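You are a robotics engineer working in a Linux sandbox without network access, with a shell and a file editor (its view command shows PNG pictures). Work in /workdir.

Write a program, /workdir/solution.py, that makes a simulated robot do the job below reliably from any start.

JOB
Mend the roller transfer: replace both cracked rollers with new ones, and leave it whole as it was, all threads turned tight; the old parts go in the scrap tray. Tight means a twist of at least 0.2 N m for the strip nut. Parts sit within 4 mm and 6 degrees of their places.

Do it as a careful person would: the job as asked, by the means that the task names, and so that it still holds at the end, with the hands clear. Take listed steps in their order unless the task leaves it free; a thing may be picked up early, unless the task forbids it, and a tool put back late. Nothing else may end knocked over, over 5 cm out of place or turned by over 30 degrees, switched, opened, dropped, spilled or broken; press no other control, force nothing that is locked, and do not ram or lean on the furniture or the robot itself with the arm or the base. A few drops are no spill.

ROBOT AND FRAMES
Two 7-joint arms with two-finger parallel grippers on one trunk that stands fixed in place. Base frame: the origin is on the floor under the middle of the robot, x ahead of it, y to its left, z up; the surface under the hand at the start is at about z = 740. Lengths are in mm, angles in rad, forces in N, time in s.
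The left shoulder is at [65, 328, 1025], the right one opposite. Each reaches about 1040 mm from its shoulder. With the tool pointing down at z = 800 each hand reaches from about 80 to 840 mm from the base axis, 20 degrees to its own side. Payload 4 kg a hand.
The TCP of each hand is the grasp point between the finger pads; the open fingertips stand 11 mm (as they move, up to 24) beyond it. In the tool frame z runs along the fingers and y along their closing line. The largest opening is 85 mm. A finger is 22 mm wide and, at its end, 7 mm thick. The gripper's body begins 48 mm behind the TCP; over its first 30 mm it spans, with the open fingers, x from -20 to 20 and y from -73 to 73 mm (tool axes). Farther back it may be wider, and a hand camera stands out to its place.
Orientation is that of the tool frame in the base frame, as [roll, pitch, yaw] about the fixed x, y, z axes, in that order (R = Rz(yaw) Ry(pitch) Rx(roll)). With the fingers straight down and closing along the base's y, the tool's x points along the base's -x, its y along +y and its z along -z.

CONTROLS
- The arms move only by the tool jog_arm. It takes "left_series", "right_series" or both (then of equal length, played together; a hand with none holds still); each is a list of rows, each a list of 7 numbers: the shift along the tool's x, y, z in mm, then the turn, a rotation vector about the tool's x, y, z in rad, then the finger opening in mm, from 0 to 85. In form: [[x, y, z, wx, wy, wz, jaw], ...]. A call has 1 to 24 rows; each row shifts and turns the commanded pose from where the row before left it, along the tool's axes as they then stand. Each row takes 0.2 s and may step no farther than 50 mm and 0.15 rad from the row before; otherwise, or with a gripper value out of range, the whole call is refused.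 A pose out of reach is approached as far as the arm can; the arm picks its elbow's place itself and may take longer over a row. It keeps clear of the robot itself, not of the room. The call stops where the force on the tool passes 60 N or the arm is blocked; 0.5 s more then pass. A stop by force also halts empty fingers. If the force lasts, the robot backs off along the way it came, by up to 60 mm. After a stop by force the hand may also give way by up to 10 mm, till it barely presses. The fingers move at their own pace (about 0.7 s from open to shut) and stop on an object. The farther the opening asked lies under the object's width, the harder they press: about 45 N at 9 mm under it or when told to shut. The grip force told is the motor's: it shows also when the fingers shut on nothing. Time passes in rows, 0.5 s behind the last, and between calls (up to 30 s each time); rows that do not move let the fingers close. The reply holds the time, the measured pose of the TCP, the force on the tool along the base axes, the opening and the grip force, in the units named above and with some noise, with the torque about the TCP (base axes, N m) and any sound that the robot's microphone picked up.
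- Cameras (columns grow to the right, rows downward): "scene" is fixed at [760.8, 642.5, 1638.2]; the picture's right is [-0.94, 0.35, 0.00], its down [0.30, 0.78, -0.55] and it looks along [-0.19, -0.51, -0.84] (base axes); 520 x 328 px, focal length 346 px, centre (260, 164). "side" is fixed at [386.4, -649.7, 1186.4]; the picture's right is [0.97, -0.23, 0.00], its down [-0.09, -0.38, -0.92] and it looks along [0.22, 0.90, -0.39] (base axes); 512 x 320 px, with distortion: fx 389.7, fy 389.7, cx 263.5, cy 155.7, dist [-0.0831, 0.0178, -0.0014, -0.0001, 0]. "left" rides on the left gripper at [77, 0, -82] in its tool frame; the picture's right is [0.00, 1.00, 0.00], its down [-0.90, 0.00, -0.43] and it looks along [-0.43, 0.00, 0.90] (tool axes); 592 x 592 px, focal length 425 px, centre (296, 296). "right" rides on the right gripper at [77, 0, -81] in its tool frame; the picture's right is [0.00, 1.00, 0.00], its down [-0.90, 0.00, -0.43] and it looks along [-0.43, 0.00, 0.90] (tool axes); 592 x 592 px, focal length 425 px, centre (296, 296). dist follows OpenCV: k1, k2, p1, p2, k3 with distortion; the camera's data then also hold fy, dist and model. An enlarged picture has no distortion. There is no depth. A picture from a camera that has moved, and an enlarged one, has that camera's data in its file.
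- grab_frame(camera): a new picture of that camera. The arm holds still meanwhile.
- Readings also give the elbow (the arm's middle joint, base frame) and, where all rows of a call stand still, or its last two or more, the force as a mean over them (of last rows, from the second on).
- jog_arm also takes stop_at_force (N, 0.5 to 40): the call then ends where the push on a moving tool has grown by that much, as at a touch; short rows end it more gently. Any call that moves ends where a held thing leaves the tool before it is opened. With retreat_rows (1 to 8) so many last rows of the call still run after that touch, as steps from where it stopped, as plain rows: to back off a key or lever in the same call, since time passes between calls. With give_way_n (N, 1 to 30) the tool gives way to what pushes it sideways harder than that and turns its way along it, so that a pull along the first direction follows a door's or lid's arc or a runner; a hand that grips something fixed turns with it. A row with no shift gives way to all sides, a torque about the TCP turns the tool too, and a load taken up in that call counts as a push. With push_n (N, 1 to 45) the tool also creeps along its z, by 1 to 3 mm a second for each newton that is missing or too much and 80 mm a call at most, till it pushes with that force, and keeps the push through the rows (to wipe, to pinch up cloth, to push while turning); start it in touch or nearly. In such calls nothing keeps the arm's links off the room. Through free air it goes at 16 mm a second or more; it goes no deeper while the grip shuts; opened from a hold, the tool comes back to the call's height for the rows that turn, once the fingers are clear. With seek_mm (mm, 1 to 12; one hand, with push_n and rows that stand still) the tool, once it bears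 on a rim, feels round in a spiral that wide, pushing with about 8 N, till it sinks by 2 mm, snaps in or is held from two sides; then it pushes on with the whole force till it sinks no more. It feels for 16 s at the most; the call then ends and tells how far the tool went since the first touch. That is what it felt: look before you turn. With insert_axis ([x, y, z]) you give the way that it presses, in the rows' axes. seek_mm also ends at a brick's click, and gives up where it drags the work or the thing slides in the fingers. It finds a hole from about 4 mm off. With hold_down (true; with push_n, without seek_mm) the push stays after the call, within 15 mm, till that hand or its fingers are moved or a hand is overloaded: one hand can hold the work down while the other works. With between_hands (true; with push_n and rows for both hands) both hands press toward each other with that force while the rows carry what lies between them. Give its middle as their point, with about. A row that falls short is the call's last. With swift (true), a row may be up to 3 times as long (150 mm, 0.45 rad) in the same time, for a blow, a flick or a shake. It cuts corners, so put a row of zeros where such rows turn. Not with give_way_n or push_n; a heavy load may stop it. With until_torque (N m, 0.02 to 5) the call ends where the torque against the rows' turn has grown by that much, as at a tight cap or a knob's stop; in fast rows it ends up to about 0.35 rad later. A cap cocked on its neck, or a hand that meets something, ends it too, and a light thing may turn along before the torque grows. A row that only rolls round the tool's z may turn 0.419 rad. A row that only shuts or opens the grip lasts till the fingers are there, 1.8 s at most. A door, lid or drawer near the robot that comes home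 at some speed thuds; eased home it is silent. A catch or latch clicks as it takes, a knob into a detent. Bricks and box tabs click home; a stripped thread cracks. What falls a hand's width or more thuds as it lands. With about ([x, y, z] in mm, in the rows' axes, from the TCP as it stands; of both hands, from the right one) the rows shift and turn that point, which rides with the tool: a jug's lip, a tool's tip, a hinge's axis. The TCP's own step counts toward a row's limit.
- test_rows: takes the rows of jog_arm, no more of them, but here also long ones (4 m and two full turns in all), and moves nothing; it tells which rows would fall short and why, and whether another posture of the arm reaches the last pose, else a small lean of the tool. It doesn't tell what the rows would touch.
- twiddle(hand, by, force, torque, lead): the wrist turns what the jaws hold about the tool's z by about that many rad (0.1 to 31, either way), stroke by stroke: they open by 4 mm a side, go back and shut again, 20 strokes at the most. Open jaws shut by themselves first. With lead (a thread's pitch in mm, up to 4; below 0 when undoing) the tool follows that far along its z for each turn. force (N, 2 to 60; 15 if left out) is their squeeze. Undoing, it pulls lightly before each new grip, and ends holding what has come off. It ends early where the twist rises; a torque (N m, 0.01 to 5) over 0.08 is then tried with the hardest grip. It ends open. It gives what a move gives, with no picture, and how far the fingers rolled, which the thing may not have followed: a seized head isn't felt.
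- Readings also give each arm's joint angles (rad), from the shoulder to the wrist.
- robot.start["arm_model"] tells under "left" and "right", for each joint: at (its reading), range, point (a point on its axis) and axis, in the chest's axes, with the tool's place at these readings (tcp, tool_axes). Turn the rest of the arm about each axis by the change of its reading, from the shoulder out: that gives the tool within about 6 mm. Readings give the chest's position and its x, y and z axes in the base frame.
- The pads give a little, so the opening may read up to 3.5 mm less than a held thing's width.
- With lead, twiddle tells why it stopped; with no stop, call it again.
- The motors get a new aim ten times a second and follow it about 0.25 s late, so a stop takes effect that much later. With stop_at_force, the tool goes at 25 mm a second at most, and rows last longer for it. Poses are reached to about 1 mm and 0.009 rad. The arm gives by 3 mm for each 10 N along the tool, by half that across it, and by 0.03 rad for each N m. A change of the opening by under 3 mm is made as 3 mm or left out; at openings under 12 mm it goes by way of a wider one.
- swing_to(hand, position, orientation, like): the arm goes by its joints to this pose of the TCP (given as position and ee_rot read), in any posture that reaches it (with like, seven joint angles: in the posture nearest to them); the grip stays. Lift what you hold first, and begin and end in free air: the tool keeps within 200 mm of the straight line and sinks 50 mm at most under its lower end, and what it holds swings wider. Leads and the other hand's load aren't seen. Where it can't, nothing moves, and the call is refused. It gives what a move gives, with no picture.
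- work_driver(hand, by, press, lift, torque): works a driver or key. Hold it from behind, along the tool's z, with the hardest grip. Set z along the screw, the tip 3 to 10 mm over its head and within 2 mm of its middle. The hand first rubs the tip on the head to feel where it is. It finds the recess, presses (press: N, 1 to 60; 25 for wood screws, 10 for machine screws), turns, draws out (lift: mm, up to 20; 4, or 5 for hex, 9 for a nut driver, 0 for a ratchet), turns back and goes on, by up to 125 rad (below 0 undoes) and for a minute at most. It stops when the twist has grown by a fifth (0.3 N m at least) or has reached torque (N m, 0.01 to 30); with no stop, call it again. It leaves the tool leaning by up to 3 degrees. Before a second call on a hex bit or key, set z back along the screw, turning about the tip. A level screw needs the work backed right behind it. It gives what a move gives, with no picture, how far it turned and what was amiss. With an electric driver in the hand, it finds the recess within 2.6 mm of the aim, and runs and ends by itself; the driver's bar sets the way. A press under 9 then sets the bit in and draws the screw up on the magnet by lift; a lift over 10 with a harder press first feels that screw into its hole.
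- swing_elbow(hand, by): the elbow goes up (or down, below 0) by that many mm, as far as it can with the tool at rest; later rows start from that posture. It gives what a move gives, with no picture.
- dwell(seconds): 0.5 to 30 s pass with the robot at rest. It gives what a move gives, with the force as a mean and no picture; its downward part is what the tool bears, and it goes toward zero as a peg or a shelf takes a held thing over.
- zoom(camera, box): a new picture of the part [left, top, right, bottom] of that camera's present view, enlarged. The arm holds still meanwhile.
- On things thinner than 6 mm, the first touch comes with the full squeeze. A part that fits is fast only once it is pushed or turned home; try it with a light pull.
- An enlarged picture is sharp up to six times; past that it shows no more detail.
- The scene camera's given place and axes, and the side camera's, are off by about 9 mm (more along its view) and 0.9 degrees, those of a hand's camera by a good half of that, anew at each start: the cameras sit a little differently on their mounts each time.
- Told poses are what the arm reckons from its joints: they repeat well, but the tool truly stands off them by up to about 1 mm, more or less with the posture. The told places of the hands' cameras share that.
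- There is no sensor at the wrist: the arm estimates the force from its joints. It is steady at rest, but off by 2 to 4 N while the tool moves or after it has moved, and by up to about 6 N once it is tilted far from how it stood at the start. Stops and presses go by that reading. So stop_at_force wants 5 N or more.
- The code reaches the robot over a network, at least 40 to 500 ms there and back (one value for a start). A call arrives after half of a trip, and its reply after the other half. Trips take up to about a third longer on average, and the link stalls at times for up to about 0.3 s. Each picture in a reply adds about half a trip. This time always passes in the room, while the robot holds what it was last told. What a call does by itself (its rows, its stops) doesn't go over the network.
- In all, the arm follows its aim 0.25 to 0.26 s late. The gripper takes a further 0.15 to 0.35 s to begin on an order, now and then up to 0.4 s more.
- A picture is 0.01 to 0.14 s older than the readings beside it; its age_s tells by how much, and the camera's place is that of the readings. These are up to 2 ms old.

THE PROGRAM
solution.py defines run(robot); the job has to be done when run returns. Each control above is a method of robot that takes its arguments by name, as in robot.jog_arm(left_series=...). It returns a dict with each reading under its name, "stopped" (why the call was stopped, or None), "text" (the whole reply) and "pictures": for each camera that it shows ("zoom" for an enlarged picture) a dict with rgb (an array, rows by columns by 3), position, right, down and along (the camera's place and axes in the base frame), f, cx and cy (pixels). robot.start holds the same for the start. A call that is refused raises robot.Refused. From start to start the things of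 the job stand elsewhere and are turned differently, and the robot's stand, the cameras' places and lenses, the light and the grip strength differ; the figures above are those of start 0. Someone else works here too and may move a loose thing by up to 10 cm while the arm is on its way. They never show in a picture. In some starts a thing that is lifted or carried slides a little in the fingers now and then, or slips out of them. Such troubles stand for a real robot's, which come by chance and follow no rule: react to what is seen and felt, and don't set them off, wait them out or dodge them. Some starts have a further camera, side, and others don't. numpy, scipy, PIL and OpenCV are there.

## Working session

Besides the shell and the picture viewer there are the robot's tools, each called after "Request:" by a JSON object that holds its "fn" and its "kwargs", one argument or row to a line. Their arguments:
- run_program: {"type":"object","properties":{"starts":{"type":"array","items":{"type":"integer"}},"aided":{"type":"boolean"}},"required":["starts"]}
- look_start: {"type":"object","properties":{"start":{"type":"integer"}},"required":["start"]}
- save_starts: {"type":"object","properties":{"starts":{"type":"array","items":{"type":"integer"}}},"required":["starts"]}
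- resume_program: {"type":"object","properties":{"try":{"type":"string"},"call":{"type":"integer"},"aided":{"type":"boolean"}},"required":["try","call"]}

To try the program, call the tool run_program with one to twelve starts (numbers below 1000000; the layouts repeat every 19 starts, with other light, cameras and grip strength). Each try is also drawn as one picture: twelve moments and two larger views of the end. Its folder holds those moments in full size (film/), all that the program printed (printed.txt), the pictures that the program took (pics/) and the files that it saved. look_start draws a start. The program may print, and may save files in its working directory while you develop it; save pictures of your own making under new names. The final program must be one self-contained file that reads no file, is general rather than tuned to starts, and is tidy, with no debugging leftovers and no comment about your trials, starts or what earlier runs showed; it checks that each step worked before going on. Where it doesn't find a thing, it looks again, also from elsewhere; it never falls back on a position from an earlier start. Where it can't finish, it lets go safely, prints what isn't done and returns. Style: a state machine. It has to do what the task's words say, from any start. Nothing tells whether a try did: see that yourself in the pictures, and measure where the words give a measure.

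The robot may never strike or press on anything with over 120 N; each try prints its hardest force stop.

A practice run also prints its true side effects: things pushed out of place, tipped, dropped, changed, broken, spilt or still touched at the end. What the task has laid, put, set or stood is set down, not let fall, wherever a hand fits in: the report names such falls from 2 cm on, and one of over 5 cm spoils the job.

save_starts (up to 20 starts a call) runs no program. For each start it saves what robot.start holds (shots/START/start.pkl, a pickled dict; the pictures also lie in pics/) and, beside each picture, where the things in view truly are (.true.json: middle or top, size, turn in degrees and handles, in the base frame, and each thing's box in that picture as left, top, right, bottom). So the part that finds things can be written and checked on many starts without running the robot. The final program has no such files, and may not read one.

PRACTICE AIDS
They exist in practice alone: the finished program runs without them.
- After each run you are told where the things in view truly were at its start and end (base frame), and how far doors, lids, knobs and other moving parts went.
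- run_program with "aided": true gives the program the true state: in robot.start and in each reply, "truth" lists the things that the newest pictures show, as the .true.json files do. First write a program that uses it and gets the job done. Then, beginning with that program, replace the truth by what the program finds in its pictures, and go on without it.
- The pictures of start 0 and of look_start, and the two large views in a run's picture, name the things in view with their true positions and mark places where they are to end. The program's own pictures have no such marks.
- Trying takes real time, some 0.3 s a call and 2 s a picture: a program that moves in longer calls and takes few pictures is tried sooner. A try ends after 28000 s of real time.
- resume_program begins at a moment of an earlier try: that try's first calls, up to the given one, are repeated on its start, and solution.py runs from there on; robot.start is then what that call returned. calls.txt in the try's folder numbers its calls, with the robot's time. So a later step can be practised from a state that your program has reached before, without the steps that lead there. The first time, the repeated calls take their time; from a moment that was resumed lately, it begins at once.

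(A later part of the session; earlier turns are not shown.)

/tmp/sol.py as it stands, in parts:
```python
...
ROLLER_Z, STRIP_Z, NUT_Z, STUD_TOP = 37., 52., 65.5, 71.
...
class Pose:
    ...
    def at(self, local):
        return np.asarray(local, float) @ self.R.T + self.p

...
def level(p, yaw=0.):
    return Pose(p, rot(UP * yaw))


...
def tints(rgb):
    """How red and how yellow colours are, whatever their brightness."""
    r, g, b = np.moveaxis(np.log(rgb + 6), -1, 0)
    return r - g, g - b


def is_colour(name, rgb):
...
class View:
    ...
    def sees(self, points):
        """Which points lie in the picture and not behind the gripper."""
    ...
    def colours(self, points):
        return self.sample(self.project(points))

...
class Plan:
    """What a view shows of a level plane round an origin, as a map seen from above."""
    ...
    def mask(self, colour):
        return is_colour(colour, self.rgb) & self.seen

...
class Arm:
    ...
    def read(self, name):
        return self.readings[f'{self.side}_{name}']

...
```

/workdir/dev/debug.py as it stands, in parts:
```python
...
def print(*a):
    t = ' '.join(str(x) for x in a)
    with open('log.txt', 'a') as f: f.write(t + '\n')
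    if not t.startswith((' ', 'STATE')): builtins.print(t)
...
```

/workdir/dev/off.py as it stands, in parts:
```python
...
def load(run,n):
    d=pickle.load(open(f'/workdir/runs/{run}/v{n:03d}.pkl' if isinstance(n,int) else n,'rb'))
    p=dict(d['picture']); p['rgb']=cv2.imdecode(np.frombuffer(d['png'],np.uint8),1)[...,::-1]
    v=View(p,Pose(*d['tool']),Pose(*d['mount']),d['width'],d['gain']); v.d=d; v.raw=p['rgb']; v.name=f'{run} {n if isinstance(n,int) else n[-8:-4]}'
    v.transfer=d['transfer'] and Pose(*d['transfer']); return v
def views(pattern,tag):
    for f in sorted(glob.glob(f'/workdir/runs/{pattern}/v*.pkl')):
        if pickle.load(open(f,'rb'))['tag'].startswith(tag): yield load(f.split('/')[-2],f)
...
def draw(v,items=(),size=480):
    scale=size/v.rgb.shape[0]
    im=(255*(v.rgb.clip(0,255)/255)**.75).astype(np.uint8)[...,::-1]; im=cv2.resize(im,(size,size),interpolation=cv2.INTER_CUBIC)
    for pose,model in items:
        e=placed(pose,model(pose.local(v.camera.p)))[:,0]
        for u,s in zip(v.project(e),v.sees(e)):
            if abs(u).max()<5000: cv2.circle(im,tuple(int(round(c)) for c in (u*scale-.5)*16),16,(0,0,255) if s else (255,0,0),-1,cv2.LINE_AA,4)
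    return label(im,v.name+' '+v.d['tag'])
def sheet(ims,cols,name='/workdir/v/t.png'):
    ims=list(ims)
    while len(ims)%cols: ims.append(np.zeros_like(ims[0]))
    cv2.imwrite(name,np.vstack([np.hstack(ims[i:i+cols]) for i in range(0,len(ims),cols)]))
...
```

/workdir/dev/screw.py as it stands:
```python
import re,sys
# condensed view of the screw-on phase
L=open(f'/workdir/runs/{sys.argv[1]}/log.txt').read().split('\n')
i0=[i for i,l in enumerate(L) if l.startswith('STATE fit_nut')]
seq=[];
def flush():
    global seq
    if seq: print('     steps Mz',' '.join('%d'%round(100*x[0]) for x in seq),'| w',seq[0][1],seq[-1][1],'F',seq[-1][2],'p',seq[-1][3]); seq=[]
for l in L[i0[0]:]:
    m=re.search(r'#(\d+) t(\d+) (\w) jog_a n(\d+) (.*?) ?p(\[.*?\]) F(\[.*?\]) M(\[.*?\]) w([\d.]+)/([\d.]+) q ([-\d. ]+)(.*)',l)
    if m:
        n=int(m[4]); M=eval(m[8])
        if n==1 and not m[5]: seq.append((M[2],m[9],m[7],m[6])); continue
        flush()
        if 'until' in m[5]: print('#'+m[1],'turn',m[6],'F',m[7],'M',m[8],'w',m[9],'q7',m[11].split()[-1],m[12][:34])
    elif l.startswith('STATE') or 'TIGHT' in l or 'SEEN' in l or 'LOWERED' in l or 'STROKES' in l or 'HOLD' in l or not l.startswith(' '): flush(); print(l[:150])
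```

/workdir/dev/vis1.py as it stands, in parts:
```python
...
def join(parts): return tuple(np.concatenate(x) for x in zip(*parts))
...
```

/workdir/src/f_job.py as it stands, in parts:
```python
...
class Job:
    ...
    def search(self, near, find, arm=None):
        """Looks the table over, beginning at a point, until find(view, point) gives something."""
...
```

View /workdir/v/t.png

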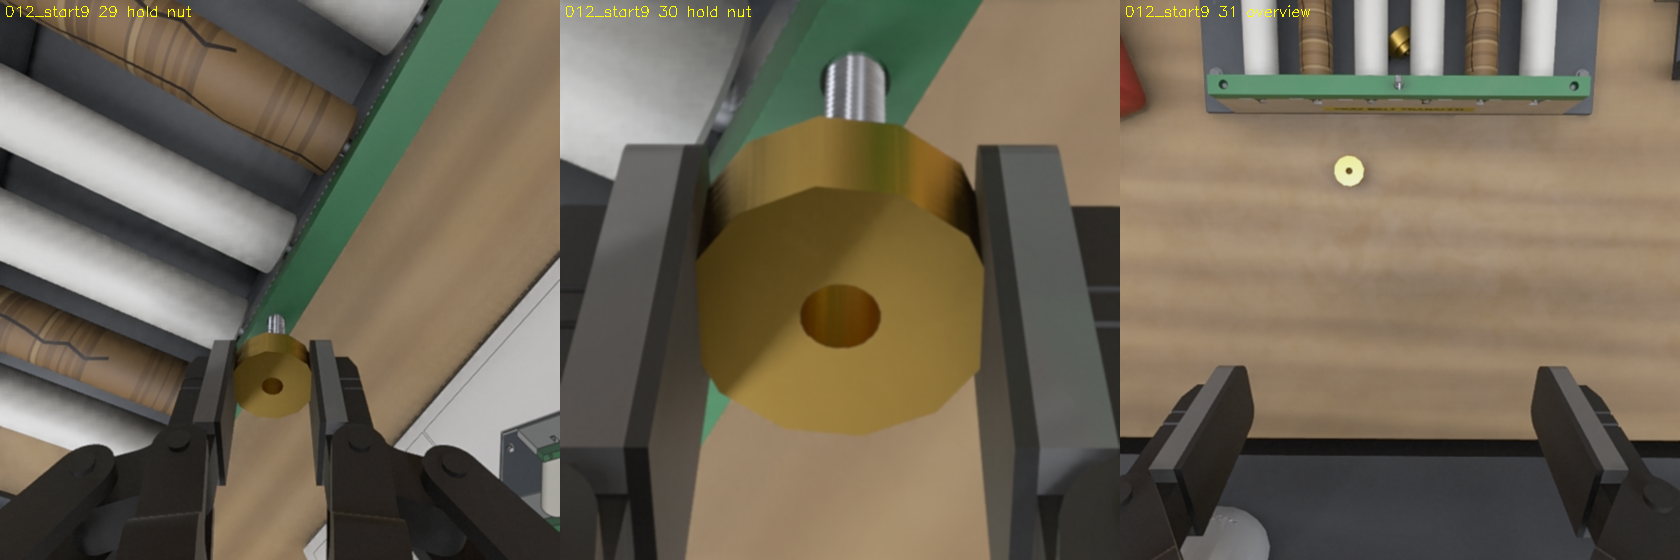

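```bash
cd /workdir; python3 dev/screw.py 012_start11 | cut -c1-190 | head -70; python3 dev/screw.py 012_start0 | cut -c1-190 | head -40
```

```text
STATE fit_nut #277 t667 wall 1478
    STROKES (0.3, 2.356194490192345)
    SEEN nut (x +69, y +0) [544.22  53.45 748.83  -0.17   0.24   6.76] err [ 0.22 -1.55  1.83] yaw 112.0 tilt 0
     steps Mz -2 | w 24.0 24.0 F [-2.1, -0.1, 1.8] p [537.0, 54.0, 769.3]
    HOLD nut (x +69, y +0) True [ 0.83  0.56 22.3 ] pitch 0.18 yaw -0.02 err [ 0.13 -0.61 -0.35] yaw 161.0 tilt 1
     steps Mz -13 -11 -18 -11 -11 | w 24.0 24.0 F [-0.4, 0.6, 1.2] p [734.0, 94.4, 844.0]
    LOWERED nut (x +69, y +0) -0.0
#294 turn [738.5, 106.7, 833.3] F [-3.8, 1.6, 3.6] M [0.1, -0.11, -0.13] w 24.0 q7 1.2 
#296 turn [738.5, 107.2, 832.3] F [-3.5, 1.4, 2.6] M [0.12, -0.13, 0.08] w 24.0 q7 1.4 
#298 turn [738.5, 107.0, 832.4] F [-3.9, 1.9, 4.9] M [0.12, 0.03, -0.05] w 24.0 q7 1.5 
#300 turn [731.3, 102.1, 831.5] F [-1.8, -1.6, 1.1] M [0.08, 0.06, 0.33] w 24.0 q7 0.4 ['stopped in row 9 (left hand): th
     steps Mz 19 25 14 17 6 -7 5 -8 -6 8 9 -11 -12 9 12 8 2 -2 -6 -1 2 1 | w 26.0 26.0 F [-1.5, 2.7, 1.9] p [730.7, 101.8, 832.8]
    TIGHT False 0.01
#325 turn [738.7, 107.0, 832.8] F [3.1, -2.2, 0.7] M [-0.16, -0.02, 0.19] w 24.0 q7 1.6 
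#327 turn [730.7, 102.0, 832.4] F [-0.8, -0.8, 0.8] M [-0.06, 0.18, 0.14] w 24.0 q7 0.5 ['stopped in row 9 (left hand): th
     steps Mz 19 17 17 17 18 26 24 1 2 19 13 -3 8 6 29 39 16 11 1 1 1 -2 | w 26.0 26.0 F [0.8, -0.8, -2.1] p [730.5, 102.0, 831.8]
    TIGHT False -0.02
#352 turn [730.2, 96.8, 832.9] F [-0.7, -0.5, 1.1] M [0.21, -0.1, 0.15] w 24.0 q7 -0.2 ['stopped in row 5 (left hand): th
     steps Mz -27 1 9 20 11 3 4 -1 -1 -9 5 12 13 25 14 18 26 9 2 10 13 18 | w 25.5 25.5 F [-3.2, -3.8, 2.7] p [729.5, 102.3, 832.0]
    TIGHT False 0.18
#377 turn [729.4, 102.9, 832.8] F [-0.1, -2.0, 2.1] M [0.15, 0.1, 0.35] w 24.0 q7 0.6 ['stopped in row 9 (left hand): th
     steps Mz -3 1 9 4 -3 -10 -7 16 12 14 19 20 15 24 9 3 1 9 19 10 6 18 | w 26.0 26.0 F [-1.4, 1.8, 3.1] p [728.6, 102.4, 832.9]
    TIGHT False 0.18
#402 turn [728.8, 100.6, 832.9] F [0.0, 0.2, 2.0] M [-0.02, 0.01, 0.24] w 24.0 q7 0.3 ['stopped in row 8 (left hand): th
     steps Mz 7 -4 -6 -6 15 8 5 0 -4 12 -7 4 -1 -3 10 22 12 21 10 23 15 12 | w 24.0 24.0 F [-0.7, 1.7, -2.4] p [728.7, 102.3, 832.4]
    TIGHT False 0.12
#427 turn [728.8, 100.0, 833.1] F [-0.1, 0.3, 2.4] M [0.13, 0.45, 0.41] w 26.0 q7 0.3 ['stopped in row 8 (left hand): th
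     steps Mz -5 -14 8 -2 1 2 2 13 13 9 20 26 19 28 15 20 24 10 22 11 4 19 | w 26.0 26.0 F [-2.9, 1.7, 2.3] p [729.1, 101.9, 832.6]
    TIGHT False 0.19
#452 turn [738.2, 109.5, 832.7] F [-0.1, -2.1, 2.3] M [0.05, -0.2, -0.07] w 24.0 q7 1.7 
#454 turn [738.2, 109.5, 831.7] F [1.2, -2.1, 1.0] M [-0.05, -0.28, -0.03] w 24.0 q7 1.7 
#456 turn [738.0, 109.8, 831.9] F [-0.5, -0.8, 4.0] M [0.14, -0.03, -0.05] w 24.0 q7 1.7 
#458 turn [731.9, 105.8, 831.3] F [-0.1, -1.6, 0.5] M [0.17, -0.15, 0.09] w 24.0 q7 1.1 ['stopped in row 12 (left hand): t
     steps Mz -6 -7 0 13 -3 10 5 0 -8 6 -4 -8 4 -1 15 11 9 -3 -7 2 15 11 | w 24.0 24.0 F [-1.9, 0.9, -2.1] p [730.0, 101.9, 830.9]
    TIGHT False 0.11
#483 turn [729.7, 106.9, 839.6] F [-0.4, 0.6, 3.9] M [-0.2, 0.52, 0.14] w 0.0 q7 0.7 ['stopped in row 9 (left hand): th
fit_nut: the fingers have lost the nut
STATE let_go #484 t991 wall 2098
     steps Mz 17 | w 29.9 29.9 F [0.8, -0.8, 1.2] p [730.0, 92.8, 839.4]
STATE fit_nut #486 t995 wall 2103
    STROKES (0.3, 2.356194490192345)
    SEEN nut (x +69, y +0) [739.33  99.07 807.54   0.02   0.01   7.38] err [ 0.33 -0.93  1.54] yaw 82.0 tilt 0
     steps Mz 11 | w 24.0 24.0 F [-1.3, 3.6, 4.9] p [736.1, 96.3, 827.8]
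#493 turn [738.0, 104.2, 827.9] F [-1.3, 0.0, 1.9] M [0.09, -0.39, 0.37] w 24.0 q7 1.5 ['stopped in row 17 (left hand): t
     steps Mz -1 0 -7 3 1 7 22 15 14 10 19 32 13 8 27 9 10 -5 -3 4 7 10 | w 25.3 25.3 F [1.0, 0.7, 1.5] p [733.1, 101.3, 829.4]
    TIGHT False 0.1
#518 turn [737.5, 104.3, 828.6] F [0.6, 1.0, 1.4] M [-0.23, -0.05, 0.01] w 24.0 q7 1.5 ['stopped in row 16 (left hand): t
     steps Mz 34 15 17 10 13 16 -1 -23 -12 18 59 67 | w 26.0 24.4 F [1.6, 1.4, 2.4] p [734.2, 98.5, 830.1]
    TIGHT True 0.67
     steps Mz 6 -3 | w 38.1 38.1 F [-0.5, 1.2, 1.5] p [733.5, 98.3, 860.0]
    SEEN nut (x +69, y +0) [739.42  99.08 806.81  -0.3   -0.03  -5.02] err [ 0.42 -0.92  1.81] yaw 130.0 tilt 0
STATE fit_nut #536 t1063 wall 2227
    STROKES (0, 4.71238898038469)
    SEEN nut (x -69, y +0) [544.23 144.85 748.45   0.03   0.36  -7.25] err [ 0.23 -1.15  1.45] yaw 68.0 tilt 0
     steps Mz -7 | w 24.0 24.0 F [1.5, -0.2, 2.2] p [544.4, 144.0, 769.4]
    HOLD nut (x -69, y +0) True [ 0.33  0.55 21.38] pitch 0.41 yaw -0.05 err [ 0.55  0.93 -0.08] yaw 179.0 tilt 1
     steps Mz -8 -5 -6 -5 -2 | w 24.0 24.0 F [-0.9, -0.7, 1.2] p [601.1, 98.9, 844.2]
    LOWERED nut (x -69, y +0) -0.3
#553 turn [601.0, 99.4, 832.8] F [-3.2, 0.5, 5.6] M [-0.11, -0.2, 0.19] w 24.0 q7 1.7 
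#554 turn [600.7, 99.3, 832.6] F [-4.4, 1.4, 5.5] M [0.04, -0.13, 0.08] w 24.0 q7 2.9 
#556 turn [601.2, 99.5, 831.8] F [-4.2, 0.0, 5.2] M [0.47, -0.03, 0.06] w 24.0 q7 1.7 
#557 turn [601.3, 99.3, 831.5] F [-3.2, -0.3, 5.6] M [0.54, -0.38, -0.08] w 24.0 q7 2.9 
#559 turn [601.1, 100.2, 830.9] F [-5.7, 0.7, 2.5] M [0.12, -0.29, -0.18] w 24.0 q7 1.7 
#560 turn [601.2, 100.1, 830.8] F [-1.2, 0.9, 1.7] M [0.09, -0.09, 0.05] w 24.0 q7 1.9 ['stopped in row 4 (left hand): th
     steps Mz 4 -6 1 11 5 -2 -2 1 3 15 20 18 27 20 30 29 26 13 8 16 17 20 | w 25.5 25.3 F [0.9, 0.3, 1.0] p [601.4, 100.2, 830.4]
    TIGHT False 0.2
#585 turn [601.1, 100.5, 831.4] F [-0.8, 0.3, 1.7] M [-0.06, 0.04, 0.26] w 24.0 q7 -1.3 ['stopped in row 3 (left hand): th
     steps Mz 14 7 10 12 8 19 18 6 2 0 -8 -1 -3 7 2 9 -7 -9 -2 -2 -9 -5 | w 26.0 26.0 F [-1.1, 0.6, 3.8] p [601.4, 100.4, 831.3]
    TIGHT False -0.05
#610 turn [600.9, 100.1, 829.5] F [-2.1, -2.4, 2.7] M [0.13, 0.2, 0.37] w 24.0 q7 1.8 
STATE fit_nut #250 t524 wall 1281
    STROKES (0, 4.71238898038469)
    SEEN nut (x +69, y +0) [493.66 108.31 749.61   0.06   0.45  -9.46] err [-0.34  1.31  2.61] yaw 156.0 tilt 0
     steps Mz 0 | w 24.0 24.0 F [0.0, 0.6, 0.5] p [494.3, 108.4, 770.6]
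    HOLD nut (x +69, y +0) True [ 0.14 -1.18 21.52] pitch 0.06 yaw -0.04 err [-1.45  0.82  1.68] yaw -84.0 tilt 1
     steps Mz -7 3 -8 -5 -3 | w 24.0 24.0 F [-0.2, -0.5, -0.9] p [688.4, 151.2, 845.0]
    LOWERED nut (x +69, y +0) 0.8
#267 turn [688.7, 149.5, 833.9] F [5.8, -0.1, 0.1] M [-0.06, -0.16, 0.09] w 24.0 q7 1.0 
#268 turn [687.9, 150.0, 833.8] F [4.7, -1.2, 1.3] M [-0.06, -0.05, -0.03] w 24.0 q7 2.2 
#270 turn [688.3, 150.1, 833.2] F [6.6, -1.0, 0.3] M [-0.06, -0.08, 0.01] w 24.0 q7 1.3 
#271 turn [688.3, 150.3, 833.0] F [3.4, -2.1, -0.1] M [0.13, -0.22, 0.17] w 24.0 q7 2.4 
#273 turn [688.3, 149.2, 832.7] F [6.1, -0.2, 0.5] M [-0.25, -0.06, -0.09] w 24.0 q7 1.3 
#274 turn [687.7, 150.0, 832.5] F [2.8, -1.0, -0.6] M [0.01, -0.26, 0.06] w 24.0 q7 2.5 
#276 turn [688.4, 149.4, 832.0] F [5.7, -0.8, 1.0] M [-0.09, -0.18, 0.0] w 24.0 q7 1.3 
#277 turn [687.8, 150.1, 831.8] F [3.9, -1.4, -0.9] M [-0.02, -0.18, 0.05] w 24.0 q7 2.5 
#279 turn [688.5, 149.4, 830.4] F [7.7, -0.5, -0.1] M [-0.17, -0.21, 0.09] w 24.0 q7 1.4 
#280 turn [687.8, 150.1, 830.3] F [4.3, -0.1, -0.5] M [-0.11, -0.17, 0.05] w 24.0 q7 2.5 
#282 turn [688.1, 150.1, 829.8] F [6.2, 0.6, -0.1] M [0.15, 0.15, 0.06] w 24.0 q7 1.4 
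#283 turn [688.2, 150.4, 829.6] F [4.4, 0.1, 0.8] M [-0.04, -0.06, 0.0] w 24.0 q7 2.5 
#285 turn [688.3, 149.8, 828.8] F [5.0, -0.1, 0.9] M [-0.05, 0.09, 0.14] w 24.0 q7 1.4 
#286 turn [688.0, 150.3, 828.6] F [3.7, -0.3, -0.5] M [-0.13, -0.15, 0.17] w 24.0 q7 2.6 
#288 turn [688.4, 149.0, 828.9] F [6.2, -1.4, -0.4] M [-0.05, 0.02, 0.04] w 24.0 q7 1.4 
#289 turn [687.7, 149.9, 828.9] F [2.8, -1.7, 0.1] M [-0.03, -0.13, -0.04] w 24.0 q7 2.6 
#291 turn [688.5, 150.5, 829.3] F [-0.4, -1.0, 1.3] M [0.14, 0.11, -0.12] w 24.0 q7 -1.6 ['stopped in row 3 (left hand): th
     steps Mz 28 -7 -13 2 22 24 23 39 39 42 50 45 44 65 52 | w 25.7 24.8 F [0.3, 2.6, -1.5] p [688.6, 150.0, 829.2]
    TIGHT True 0.52
     steps Mz -10 1 | w 37.6 37.6 F [-0.5, -0.1, -1.2] p [688.2, 149.4, 859.9]
    SEEN nut (x +69, y +0) [688.66 150.91 807.64  -0.1    0.13 -15.97] err [-0.34  0.91  2.64] yaw -120.0 tilt 0
STATE fit_nut #312 t689 wall 1688
    STROKES (0, 4.71238898038469)
    SEEN nut (x -69, y +0) [493.45 196.44 749.62   0.07   0.35  -9.58] err [-0.55  0.44  2.62] yaw 156.0 tilt 0
     steps Mz 8 | w 24.0 24.0 F [-0.4, -1.5, 0.4] p [492.9, 194.9, 769.6]
    HOLD nut (x -69, y +0) True [ 1.5  -1.11 20.51] pitch -0.13 yaw -0.08 err [-1.37  0.72  1.69] yaw -88.0 tilt 0
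     steps Mz -1 6 -6 -3 -2 | w 24.0 24.0 F [-0.1, 0.3, -1.1] p [550.4, 149.1, 843.9]
    LOWERED nut (x -69, y +0) 1.0
#329 turn [550.2, 150.5, 833.0] F [6.1, -1.1, -1.1] M [-0.12, -0.15, 0.09] w 24.0 q7 1.6 
#330 turn [550.9, 150.4, 832.8] F [3.6, -0.8, 0.0] M [-0.24, -0.16, -0.02] w 24.0 q7 2.6 
#332 turn [550.2, 150.3, 832.5] F [3.6, -1.2, 1.3] M [0.0, -0.22, 0.07] w 24.0 q7 1.6 
#333 turn [550.8, 150.5, 832.1] F [2.8, -1.5, 2.3] M [-0.09, -0.23, 0.01] w 24.0 q7 2.7 
#335 turn [550.4, 150.0, 831.4] F [7.1, -0.3, -1.9] M [-0.19, -0.27, -0.04] w 24.0 q7 1.6 
```

```bash
cd /workdir; python3 - <<'E'
import pickle
d=pickle.load(open('shots/0/start.pkl','rb'))
print(d['arm_model']['left']['range'])
E
grep -h "slipped" -B4 runs/012_start*/log.txt | cut -c1-210 | head -40
```

```text
[[-3.05433, 3.05433], [-2.19911, 2.19911], [-3.05433, 3.05433], [0.03491, 2.53073], [-3.05433, 3.05433], [-2.04204, 2.04204], [-3.05433, 3.05433]]
      #222 t574 r jog_a n6  p[649.3, -163.3, 812.2] F[-1.0, 0.2, -0.6] M[-0.1, -0.11, 0.03] w36.9/0.1 q 0.2 0.9 -0.2 1.1 0.1 1.1 -0.4 
      #223 t576 r jog_a n10 {'stop_at_force': 7.0} p[648.9, -162.9, 784.9] F[-0.8, 0.0, 0.4] M[-0.05, -0.17, 0.17] w36.9/0.0 q 0.2 1.0 -0.1 1.2 0.2 1.0 -0.4 
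      #224 t577 r jog_a n1  p[648.8, -163.1, 785.1] F[-0.8, -0.6, 0.0] M[-0.09, -0.23, 0.04] w25.5/47.3 q 0.2 1.0 -0.1 1.2 0.2 1.0 -0.4 
      #225 t579 r jog_a n10 {'stop_at_force': 25} p[649.0, -163.2, 808.0] F[-0.5, 0.3, -0.3] M[-0.15, -0.21, 0.14] w0.0/38.1 q 0.2 0.9 -0.2 1.1 0.1 1.1 -0.4 ['stopped in row 8 (right hand): the held thing left 
fit_roller: the new roller (x +0, y -66) has slipped out of the fingers
--
      #123 t369 l jog_a n14  p[500.9, 56.6, 842.0] F[0.7, 0.2, 0.2] M[0.05, -0.09, 0.15] w27.7/0.1 q 0.3 0.7 -0.1 1.7 -0.3 0.7 1.4 
      #124 t372 l jog_a n10 {'stop_at_force': 7.0} p[500.5, 56.6, 814.4] F[0.1, -0.2, 0.0] M[-0.01, -0.11, 0.04] w27.7/0.0 q 0.3 0.7 -0.1 1.7 -0.3 0.6 1.4 
      #125 t373 l jog_a n1  p[500.9, 56.7, 814.5] F[0.8, -1.1, -1.0] M[0.05, -0.04, -0.07] w14.0/44.1 q 0.3 0.7 -0.1 1.7 -0.3 0.6 1.4 
      #126 t376 l jog_a n10 {'stop_at_force': 25} p[500.7, 57.0, 843.5] F[1.5, -0.4, -0.1] M[0.01, 0.05, -0.04] w0.0/36.3 q 0.3 0.7 -0.1 1.7 -0.3 0.7 1.4 ['stopped in row 10 (left hand): the held thing left the
take_off_strip: the strip (x -69, y +0) has slipped out of the fingers
--
    HOLD nut (x +69, y +0) True [ 0.   -0.03 19.03] pitch -0.17 yaw 0.01 err [-0.09  0.16  0.57] yaw -174.0 tilt 0
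    SEAT nut (x +69, y +0) [ 0.15 -0.25  7.3 ]
    PLACE [-126.    -44.      6.92]
      #108 t343 l jog_a n20  p[561.0, 131.3, 847.7] F[0.1, -0.9, -0.9] M[0.12, 0.14, 0.0] w0.0/30.5 q 2.9 -1.0 2.0 1.5 0.9 1.2 -2.2 ['stopped in row 9 (left hand): the held thing left the tool; the commanded po
take_off_nut: the nut (x +69, y +0) has slipped out of the fingers
```

```bash
cd /workdir; python3 - <<'E'
import re,glob
for f in sorted(glob.glob('runs/01[12]_start*/log.txt')):
    L=open(f).read().split('\n'); seq=[]
    for l in L:
        m=re.search(r'#(\d+) t(\d+) (\w) jog_a n(\d+) (.*?) ?p(\[.*?\]) F(\[.*?\]) M(\[.*?\]) w([\d.]+)/([\d.]+)',l)
        if m:
            if int(m[4])==1 and not m[5]: seq.append((eval(m[8])[2],float(m[9]),m[10]))
            else: seq=[]
        elif 'TIGHT' in l:
            ws=[s[1] for s in seq]
            if 'True' in l or max(ws)-min(ws)>0.2: print(f[5:16],l.split()[1][0],seq[-1][2],' '.join('%d/%d'%(round(100*s[0]),round(10*(s[1]-24))) for s in seq))
            seq=[]
E
```

```text
012_start0/ T 45.0 28/17 -7/12 -13/8 2/5 22/0 24/0 23/0 39/0 39/0 42/0 50/5 45/5 44/5 65/5 52/8
012_start0/ T 44.4 15/20 18/20 8/17 15/17 6/12 -11/12 -17/8 -9/5 25/0 37/0 49/5 47/5 50/5 50/5
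012_start1/ T 44.3 20/21 17/15 15/15 -3/12 0/12 -6/9 21/0 36/0 26/0 49/0 32/0 47/0 44/3 76/3 63/3
012_start1/ T 44.7 36/21 29/21 15/15 10/15 8/12 2/9 -6/3 17/0 46/0 39/0 58/0 71/3
012_start11 T 48.3 34/20 15/20 17/20 10/20 13/15 16/15 -1/13 -23/9 -12/4 18/0 59/0 67/4
012_start11 T 48.1 43/20 43/20 34/20 33/20 9/15 5/15 -4/13 -4/9 1/4 30/0 50/0 58/4
012_start12 T 39.7 46/16 50/16 34/20 44/20 14/20 32/16 26/16 13/16 4/12 10/8 4/4 29/0 56/4 66/4
012_start12 T 39.5 46/16 37/16 34/20 30/20 30/20 29/16 36/16 22/16 15/12 -24/8 3/4 35/0 63/4 59/4
012_start5/ F 51.9 10/19 -4/16 -11/16 -29/12 -32/8 -34/5 7/1 25/1 31/1 31/1 36/1 47/5 41/5 51/5 46/5 47/5 59/8 44/12 43/16 30/16 28/16 17/19
012_start5/ F 52.3 36/5 33/8 29/12 33/16 33/16 28/19 14/19 7/19 2/19 5/16 -2/16 -15/12 -15/8 -41/5 -12/1 28/1 59/5 46/8 46/12 30/16 24/16 25/16
012_start5/ T 52.1 37/1 32/5 34/8 25/12 21/16 15/16 10/16 13/19 -1/19 7/19 0/16 -3/16 -6/12 -19/8 -27/5 -1/1 28/1 53/5 46/8 49/12 41/12 44/16
012_start5/ T 51.5 10/19 5/19 -10/19 -5/16 -8/16 -15/12 -23/12 -31/5 -12/1 23/1 20/1 26/1 42/5 23/5 51/5 56/5
012_start6/ F 39.8 2/12 -5/12 -19/9 -9/4 8/1 9/1 18/1 24/1 24/1 26/1 22/4 36/4 37/4 43/4 36/9 37/12 32/15 25/15 23/15 19/21 21/21 3/21
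012_start6/ F 40.4 28/12 26/15 32/15 18/21 20/21 16/21 5/21 -7/15 -12/15 -8/12 -13/9 -23/4 -4/1 18/1 39/4 41/9 37/12 31/12 26/15 14/15 19/21 5/21
012_start6/ F 39.9 46/9 36/12 31/15 18/15 13/21 27/21 15/21 14/21 7/15 1/15 -1/12 -9/9 -22/4 6/1 32/1 27/4 43/9 41/12 32/15 29/15 25/15 20/21
012_start6/ F 40.1 27/4 33/9 18/12 27/15 16/15 19/21 15/21 -5/21 1/21 -2/15 -8/15 -16/12 -23/9 -33/4 -17/1 11/1 38/4 38/9 31/12 25/15 20/15 12/21
012_start6/ F 40.0 29/1 30/4 37/9 36/12 31/15 21/15 8/21 7/21 4/21 5/21 -7/15 -18/15 -12/12 -15/9 -24/4 -6/1 24/1 50/4 46/9 40/12 31/15 28/15
012_start6/ F 40.1 12/1 42/4 32/9 42/9 37/12 37/15 24/15 19/21 14/21 6/21 2/21 -8/15 -7/15 -5/12 -14/9 -22/4 -2/1 35/1 51/4 33/9 28/12 36/15
012_start6/ F 39.8 -3/4 26/1 54/4 48/9 43/12 12/12 30/15 32/15 15/21 11/21 8/21 -8/15 -1/15 -11/12 -11/12 -21/9 -11/4 15/1 38/4 33/9 36/12 26/12
012_start6/ F 40.0 -19/4 4/1 36/1 55/4 47/9 32/12 30/15 22/15 18/21 12/21 13/21 8/21 6/15 3/15 -3/12 -7/9 -20/4 -3/1 24/1 42/4 38/9 33/12
012_start6/ F 40.1 -22/9 -8/4 23/1 46/4 54/9 45/12 41/12 32/15 34/15 28/21 16/21 -6/21 0/15 -8/15 -7/12 -11/12 -20/9 -13/4 14/1 45/4 48/9 23/12
012_start6/ F 39.3 -21/9 -38/4 -8/1 11/1 32/4 34/9 27/12 24/15 15/15 15/21 12/21 12/21 -1/21 0/15 -3/15 0/12 -14/9 -12/4 9/1 28/1 58/4 48/9
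012_start6/ F 40.5 -6/12 -14/9 -5/4 -3/1 44/4 45/9 42/12 39/12 34/15 24/15 19/21 11/21 11/21 5/15 0/15 -19/12 -11/12 -24/9 -16/4 -7/1 33/4 38/9
012_start6/ F 39.4 -16/12 -25/9 -30/4 0/1 36/4 41/9 36/9 37/12 26/15 6/15 19/21 -14/21 7/21 0/21 3/15 -2/15 -12/12 -20/9 -26/4 13/1 40/4 46/9
012_start6/ F 39.9 -13/12 -15/9 -27/4 -15/1 18/1 45/4 37/9 38/12 44/15 31/15 20/21 17/21 15/21 7/21 -1/15 -9/15 -16/12 -15/9 -28/4 -5/1 18/1 40/4
012_start6/ F 39.5 -4/12 -18/12 -35/9 -26/4 8/1 24/4 33/9 33/12 8/12 19/15 15/15 4/21 10/21 11/21 -4/15 -13/15 -23/12 -26/12 -29/9 -14/4 19/1 48/4
012_start6/ T 39.8 1/15 -7/12 -10/9 -19/4 21/1 52/4 56/9
012_start6/ F 39.8 -10/21 -13/15 -5/15 -7/12 -18/9 -30/4 -13/1 13/1 14/1 26/1 18/4 20/4 31/4 41/4 29/9 28/12 23/15 24/15 15/15 16/21 7/21 -1/21
012_start6/ F 40.1 31/12 19/15 28/15 16/21 8/21 13/21 -1/21 -11/15 -11/15 -24/12 -27/9 -30/4 -6/1 15/1 37/4 37/9 32/12 34/15 25/15 17/15 14/21 15/21
012_start6/ F 39.6 35/9 30/12 26/15 30/15 17/21 15/21 8/21 7/21 2/15 -12/15 -13/12 -15/9 -29/4 -4/1 17/1 51/4 32/9 28/12 29/15 25/15 22/15 21/21
012_start6/ F 40.0 47/4 37/9 34/12 38/15 31/15 29/21 26/21 9/21 19/21 7/15 -2/15 -14/12 -21/9 -28/4 -4/1 20/1 39/4 36/9 32/12 19/15 19/15 21/15
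012_start6/ F 39.2 22/4 47/4 27/9 38/12 33/15 33/15 28/21 22/21 11/21 5/21 4/15 -2/15 -17/12 -28/9 -38/4 -10/1 9/1 37/4 35/9 25/12 31/15 13/15
012_start6/ F 39.7 6/1 29/4 32/4 17/9 18/12 5/15 7/15 7/21 -1/21 1/21 -3/21 -4/15 1/15 -10/12 -19/9 -25/4 8/1 40/4 51/4 32/9 33/12 30/15
012_start6/ F 39.5 -14/4 24/1 32/4 44/9 44/12 34/12 34/15 25/15 17/21 15/21 10/21 -4/15 -5/15 -13/12 -14/12 -19/9 -28/4 8/1 38/4 45/9 29/12 28/12
012_start6/ F 40.2 -27/4 1/1 28/1 43/4 42/9 29/12 30/15 29/15 16/21 11/21 3/21 6/21 1/15 -5/15 -12/12 -14/9 -30/4 -6/1 22/1 47/4 40/9 39/12
012_start6/ F 39.7 -15/9 -7/4 16/1 43/4 41/9 41/12 28/12 28/15 23/15 25/21 18/21 11/21 8/15 2/15 -9/15 -23/12 -17/9 -27/4 7/1 35/4 41/9 31/12
012_start6/ F 38.9 -9/9 -26/4 -3/1 24/1 43/4 40/9 31/12 25/15 26/15 22/21 11/21 20/21 9/21 7/15 -3/15 -6/12 -14/9 -37/4 -16/1 15/1 43/4 33/9
012_start6/ F 39.5 -25/12 -33/9 -25/4 9/1 31/4 39/9 20/12 29/12 22/15 16/15 16/21 10/21 3/21 6/15 0/15 0/12 -12/12 -29/9 -25/4 12/1 33/4 34/9
012_start6/ F 40.0 -19/12 -29/9 -35/4 0/1 24/1 39/4 37/9 33/12 34/15 27/15 20/21 17/21 16/21 1/21 7/15 -2/15 -7/12 -12/9 -31/4 4/1 32/1 52/4
012_start6/ F 39.6 0/12 -12/9 -27/9 -13/4 18/1 46/4 36/9 39/12 30/12 21/15 21/15 19/21 24/21 17/21 1/15 -14/15 -8/12 -12/9 -28/9 -3/4 32/1 51/4
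012_start6/ F 39.9 -3/15 -12/12 -15/9 -15/4 16/1 44/4 43/9 36/12 42/12 34/15 34/15 28/21 21/21 16/21 3/15 3/15 -4/12 -11/12 -22/9 -22/4 12/1 49/4
012_start6/ F 39.6 8/15 1/12 -2/9 -10/4 18/1 43/4 50/4 40/9 38/12 31/15 23/15 18/21 12/21 9/21 7/21 -2/15 -4/15 -10/12 -12/9 -24/4 19/1 47/4
012_start6/ F 39.5 -1/15 -16/12 -17/12 -24/4 -9/4 22/1 45/4 41/9 47/12 33/15 30/15 28/21 10/21 11/21 2/21 0/15 -11/15 -12/12 -15/9 -24/4 -7/1 25/1
012_start6/ F 39.5 5/15 -7/12 -11/12 -26/9 -11/4 23/1 45/4 48/9 41/12 35/12 31/15 28/15 9/21 13/21 14/21 7/15 -8/15 -14/12 -21/12 -30/9 -14/4 12/1
012_start6/ F 40.2 -1/15 -11/15 -19/12 -22/9 -23/4 10/1 39/4 41/9 30/12 26/12 28/15 25/15 31/21 20/21 15/21 -2/15 4/15 -6/12 -12/12 -14/9 -10/4 24/1
012_start6/ F 39.8 -3/15 -1/15 -4/12 -8/9 -15/4 19/1 41/4 55/9 46/9 36/12 28/15 27/15 24/21 16/21 20/21 -2/21 8/15 -6/15 -15/12 -23/9 -23/4 3/1
012_start6/ F 39.8 -6/15 -3/15 -13/12 -19/9 -23/4 -1/1 28/1 58/4 40/9 36/12 37/15 34/15 25/21 14/21 13/21 12/21 2/15 1/15 -8/12 -7/9 -10/4 14/1
012_start6/ F 39.6 5/15 -4/15 -10/12 -25/9 -30/4 -11/1 20/1 37/4 42/9 33/12 37/15 38/15 26/21 22/21 17/21 11/21 6/15 -4/15 -5/12 -13/9 -29/4 1/1
012_start6/ T 39.3 17/15 13/15 3/12 3/12 -11/4 -1/4 30/1 49/4 50/9
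012_start7/ T 46.7 5/15 -2/15 -8/12 -13/7 -10/4 12/-1 17/-1 23/-1 33/-1 36/-1 46/-1 39/4 47/4 67/4 60/4
012_start7/ T 47.0 23/20 18/20 15/20 9/15 7/15 -2/12 -11/7 -17/4 4/-1 41/-1 26/-1 50/4 34/4 58/4 71/4
```

```bash
cd /workdir; cat > /tmp/t1.py <<'E'
exec(open('/workdir/dev/off.py').read())
for s in (0,1,2,5,6,7,8,9,10,11,12,13):
    run=f'012_start{s}'
    ov=[v for v in views(run,'overview') if v.transfer is not None and abs(v.gain-1).max()>1e-3]
    out=[]
    for v in ov:
        T=v.transfer
        pts=T.at([[x,y+sy,ROLLER_Z+np.sqrt(169-y*y)] for sy in (-66,66) for x in range(-50,51,3) for y in (-9,-6,-3,0,3,6,9)])
        ok=v.sees(pts)
        if ok.mean()<0.3: continue
        c=v.colours(pts)[ok]
        pl=Plan(v,level(T.at([-170,0,0])),300); w=pl.rgb[pl.mask('wood')]
        r,y=tints(c); rw,yw=tints(w)
        out.append('roller g %s tint %.2f %.2f | wood g %s tint %.2f %.2f'%(np.percentile(c[:,1],[10,50,90]).round(),np.median(r),np.median(y),np.percentile(w[:,1],[2,10,50,90]).round(),np.median(rw),np.median(yw)))
        if len(out)==2: break
    for o in out: print(s,o)
E
python3 /tmp/t1.py
```

```text
Traceback (most recent call last):
  File "/tmp/t1.py", line 4, in <module>
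    ov=[v for v in views(run,'overview') if v.transfer is not None and abs(v.gain-1).max()>1e-3]
                                                                           ^^^^^^
AttributeError: 'View' object has no attribute 'gain'
```

```bash
cd /workdir; sed -i "s/abs(v.gain-1)/abs(v.d['gain']-1)/" /tmp/t1.py; python3 /tmp/t1.py
```

```text
0 roller g [48. 74. 89.] tint 0.26 0.35 | wood g [ 51.  85.  98. 110.] tint 0.20 0.27
0 roller g [48. 72. 87.] tint 0.27 0.35 | wood g [ 50.  83.  96. 108.] tint 0.20 0.27
1 roller g [36. 68. 83.] tint 0.27 0.36 | wood g [ 46.  78.  94. 107.] tint 0.20 0.26
1 roller g [37. 66. 81.] tint 0.27 0.36 | wood g [ 47.  77.  92. 105.] tint 0.20 0.26
2 roller g [40. 71. 85.] tint 0.26 0.36 | wood g [ 53.  83.  97. 109.] tint 0.18 0.28
2 roller g [39. 74. 90.] tint 0.25 0.36 | wood g [ 64.  88. 103. 115.] tint 0.18 0.28
5 roller g [46. 74. 89.] tint 0.28 0.40 | wood g [ 36.  83. 100. 114.] tint 0.20 0.28
5 roller g [42. 70. 86.] tint 0.28 0.41 | wood g [ 36.  80.  96. 109.] tint 0.20 0.28
6 roller g [44. 79. 95.] tint 0.24 0.35 | wood g [ 70.  86. 100. 117.] tint 0.18 0.26
6 roller g [46. 75. 91.] tint 0.25 0.35 | wood g [ 67.  83.  96. 112.] tint 0.18 0.26
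7 roller g [47. 70. 84.] tint 0.28 0.39 | wood g [ 52.  78.  91. 105.] tint 0.21 0.28
7 roller g [48. 74. 88.] tint 0.28 0.39 | wood g [ 53.  82.  96. 110.] tint 0.21 0.28
8 roller g [51. 79. 92.] tint 0.24 0.31 | wood g [ 48.  89. 105. 115.] tint 0.20 0.27
8 roller g [49. 76. 90.] tint 0.26 0.36 | wood g [ 57.  85. 100. 112.] tint 0.19 0.26
9 roller g [49. 76. 90.] tint 0.26 0.37 | wood g [ 66.  90. 105. 118.] tint 0.19 0.26
9 roller g [46. 74. 88.] tint 0.26 0.37 | wood g [ 64.  88. 102. 114.] tint 0.19 0.26
10 roller g [51. 76. 92.] tint 0.26 0.39 | wood g [ 66.  87. 102. 118.] tint 0.19 0.28
10 roller g [47. 71. 86.] tint 0.27 0.39 | wood g [ 62.  82.  96. 111.] tint 0.20 0.29
11 roller g [42. 75. 92.] tint 0.25 0.34 | wood g [ 48.  87. 100. 114.] tint 0.19 0.25
11 roller g [44. 75. 93.] tint 0.25 0.33 | wood g [ 49.  86. 100. 113.] tint 0.19 0.26
12 roller g [43. 62. 75.] tint 0.30 0.38 | wood g [ 41.  73.  89. 101.] tint 0.22 0.28
12 roller g [43. 62. 74.] tint 0.30 0.38 | wood g [ 41.  73.  88. 100.] tint 0.22 0.28
13 roller g [45. 75. 91.] tint 0.26 0.37 | wood g [ 65.  92. 107. 120.] tint 0.19 0.27
13 roller g [41. 72. 89.] tint 0.26 0.38 | wood g [ 67.  90. 104. 116.] tint 0.19 0.27
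```

```bash
cd /workdir; cat > /tmp/t1.py <<'E'
exec(open('/workdir/dev/off.py').read())
ims=[]
for s in (0,5,8,12):
    run=f'012_start{s}'
    ov=[v for v in views(run,'overview') if v.transfer is not None and abs(v.d['gain']-1).max()>1e-3]
    v=[v for v in ov if v.sees(v.transfer.at([[0,66,50.],[0,-66,50]])).any()][1]
    rgb=v.rgb; r,y=tints(rgb); w=is_colour('wood',rgb)
    depth=r+y-0.3*np.log(rgb[...,1]+6)
    m=(r>0.12)&(r<0.5)&(y-r<0.25)&(y>0.15)&(depth>np.median(depth[w])+0.13)
    ims+=[draw(v,size=400),cv2.resize(cv2.cvtColor((m*255).astype(np.uint8),8),(400,400))]
sheet(ims,4)
E
python3 /tmp/t1.py
```

```text
Traceback (most recent call last):
  File "/tmp/t1.py", line 6, in <module>
    v=[v for v in ov if v.sees(v.transfer.at([[0,66,50.],[0,-66,50]])).any()][1]
      ~~~~~~~~~~~~~~~~~~~~~~~~~~~~~~~~~~~~~~~~~~~~~~~~~~~~~~~~~~~~~~~~~~~~~~~^^^
IndexError: list index out of range
```

View /workdir/v/t.png

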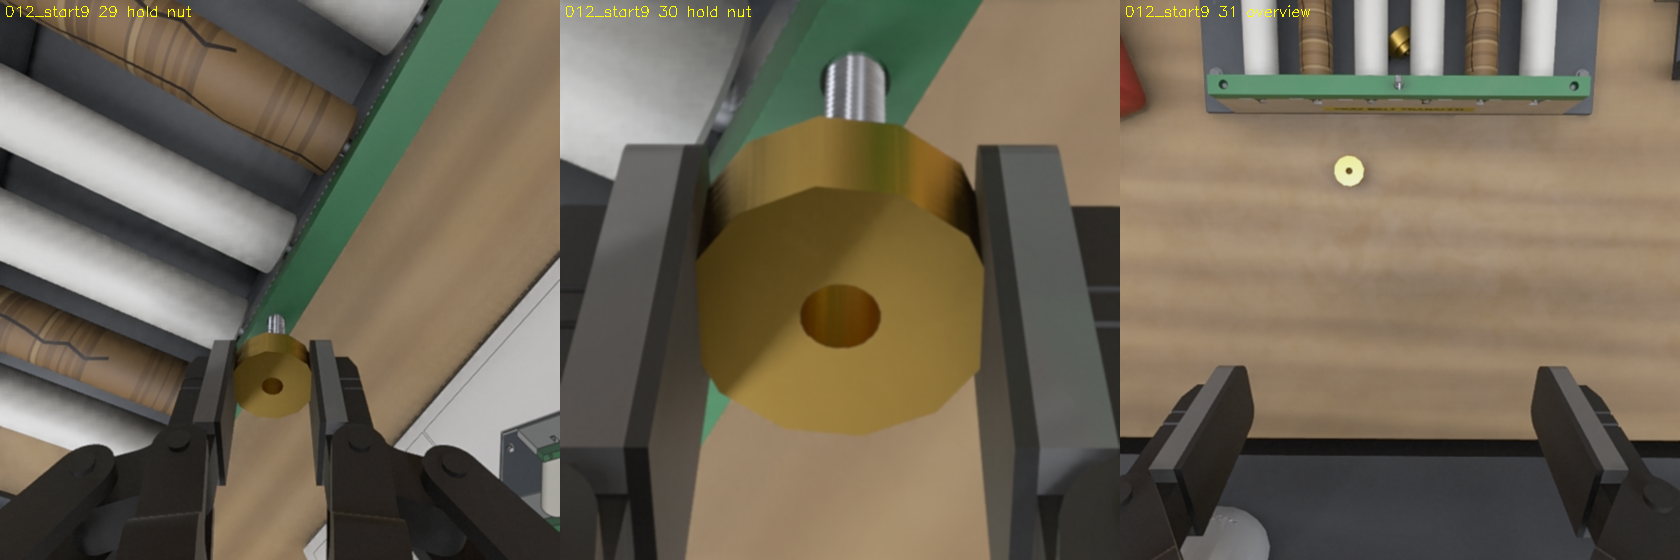

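```bash
cd /workdir; sed -i "s/.any()\]\[1\]/.any()][-1]/" /tmp/t1.py; sed -i 's/for s in (0,5,8,12)/for s in (0,5,6,12)/' /tmp/t1.py; python3 /tmp/t1.py && echo ok
```

```text
Traceback (most recent call last):
  File "/tmp/t1.py", line 6, in <module>
    v=[v for v in ov if v.sees(v.transfer.at([[0,66,50.],[0,-66,50]])).any()][-1]
      ~~~~~~~~~~~~~~~~~~~~~~~~~~~~~~~~~~~~~~~~~~~~~~~~~~~~~~~~~~~~~~~~~~~~~~~^^^^
IndexError: list index out of range
```

```bash
cd /workdir; sed -i "s/\[\[0,66,50.\],\[0,-66,50\]\]/[[-45,66,50.],[-45,-66,50]]/" /tmp/t1.py; python3 /tmp/t1.py && echo ok
```

```text
ok
```

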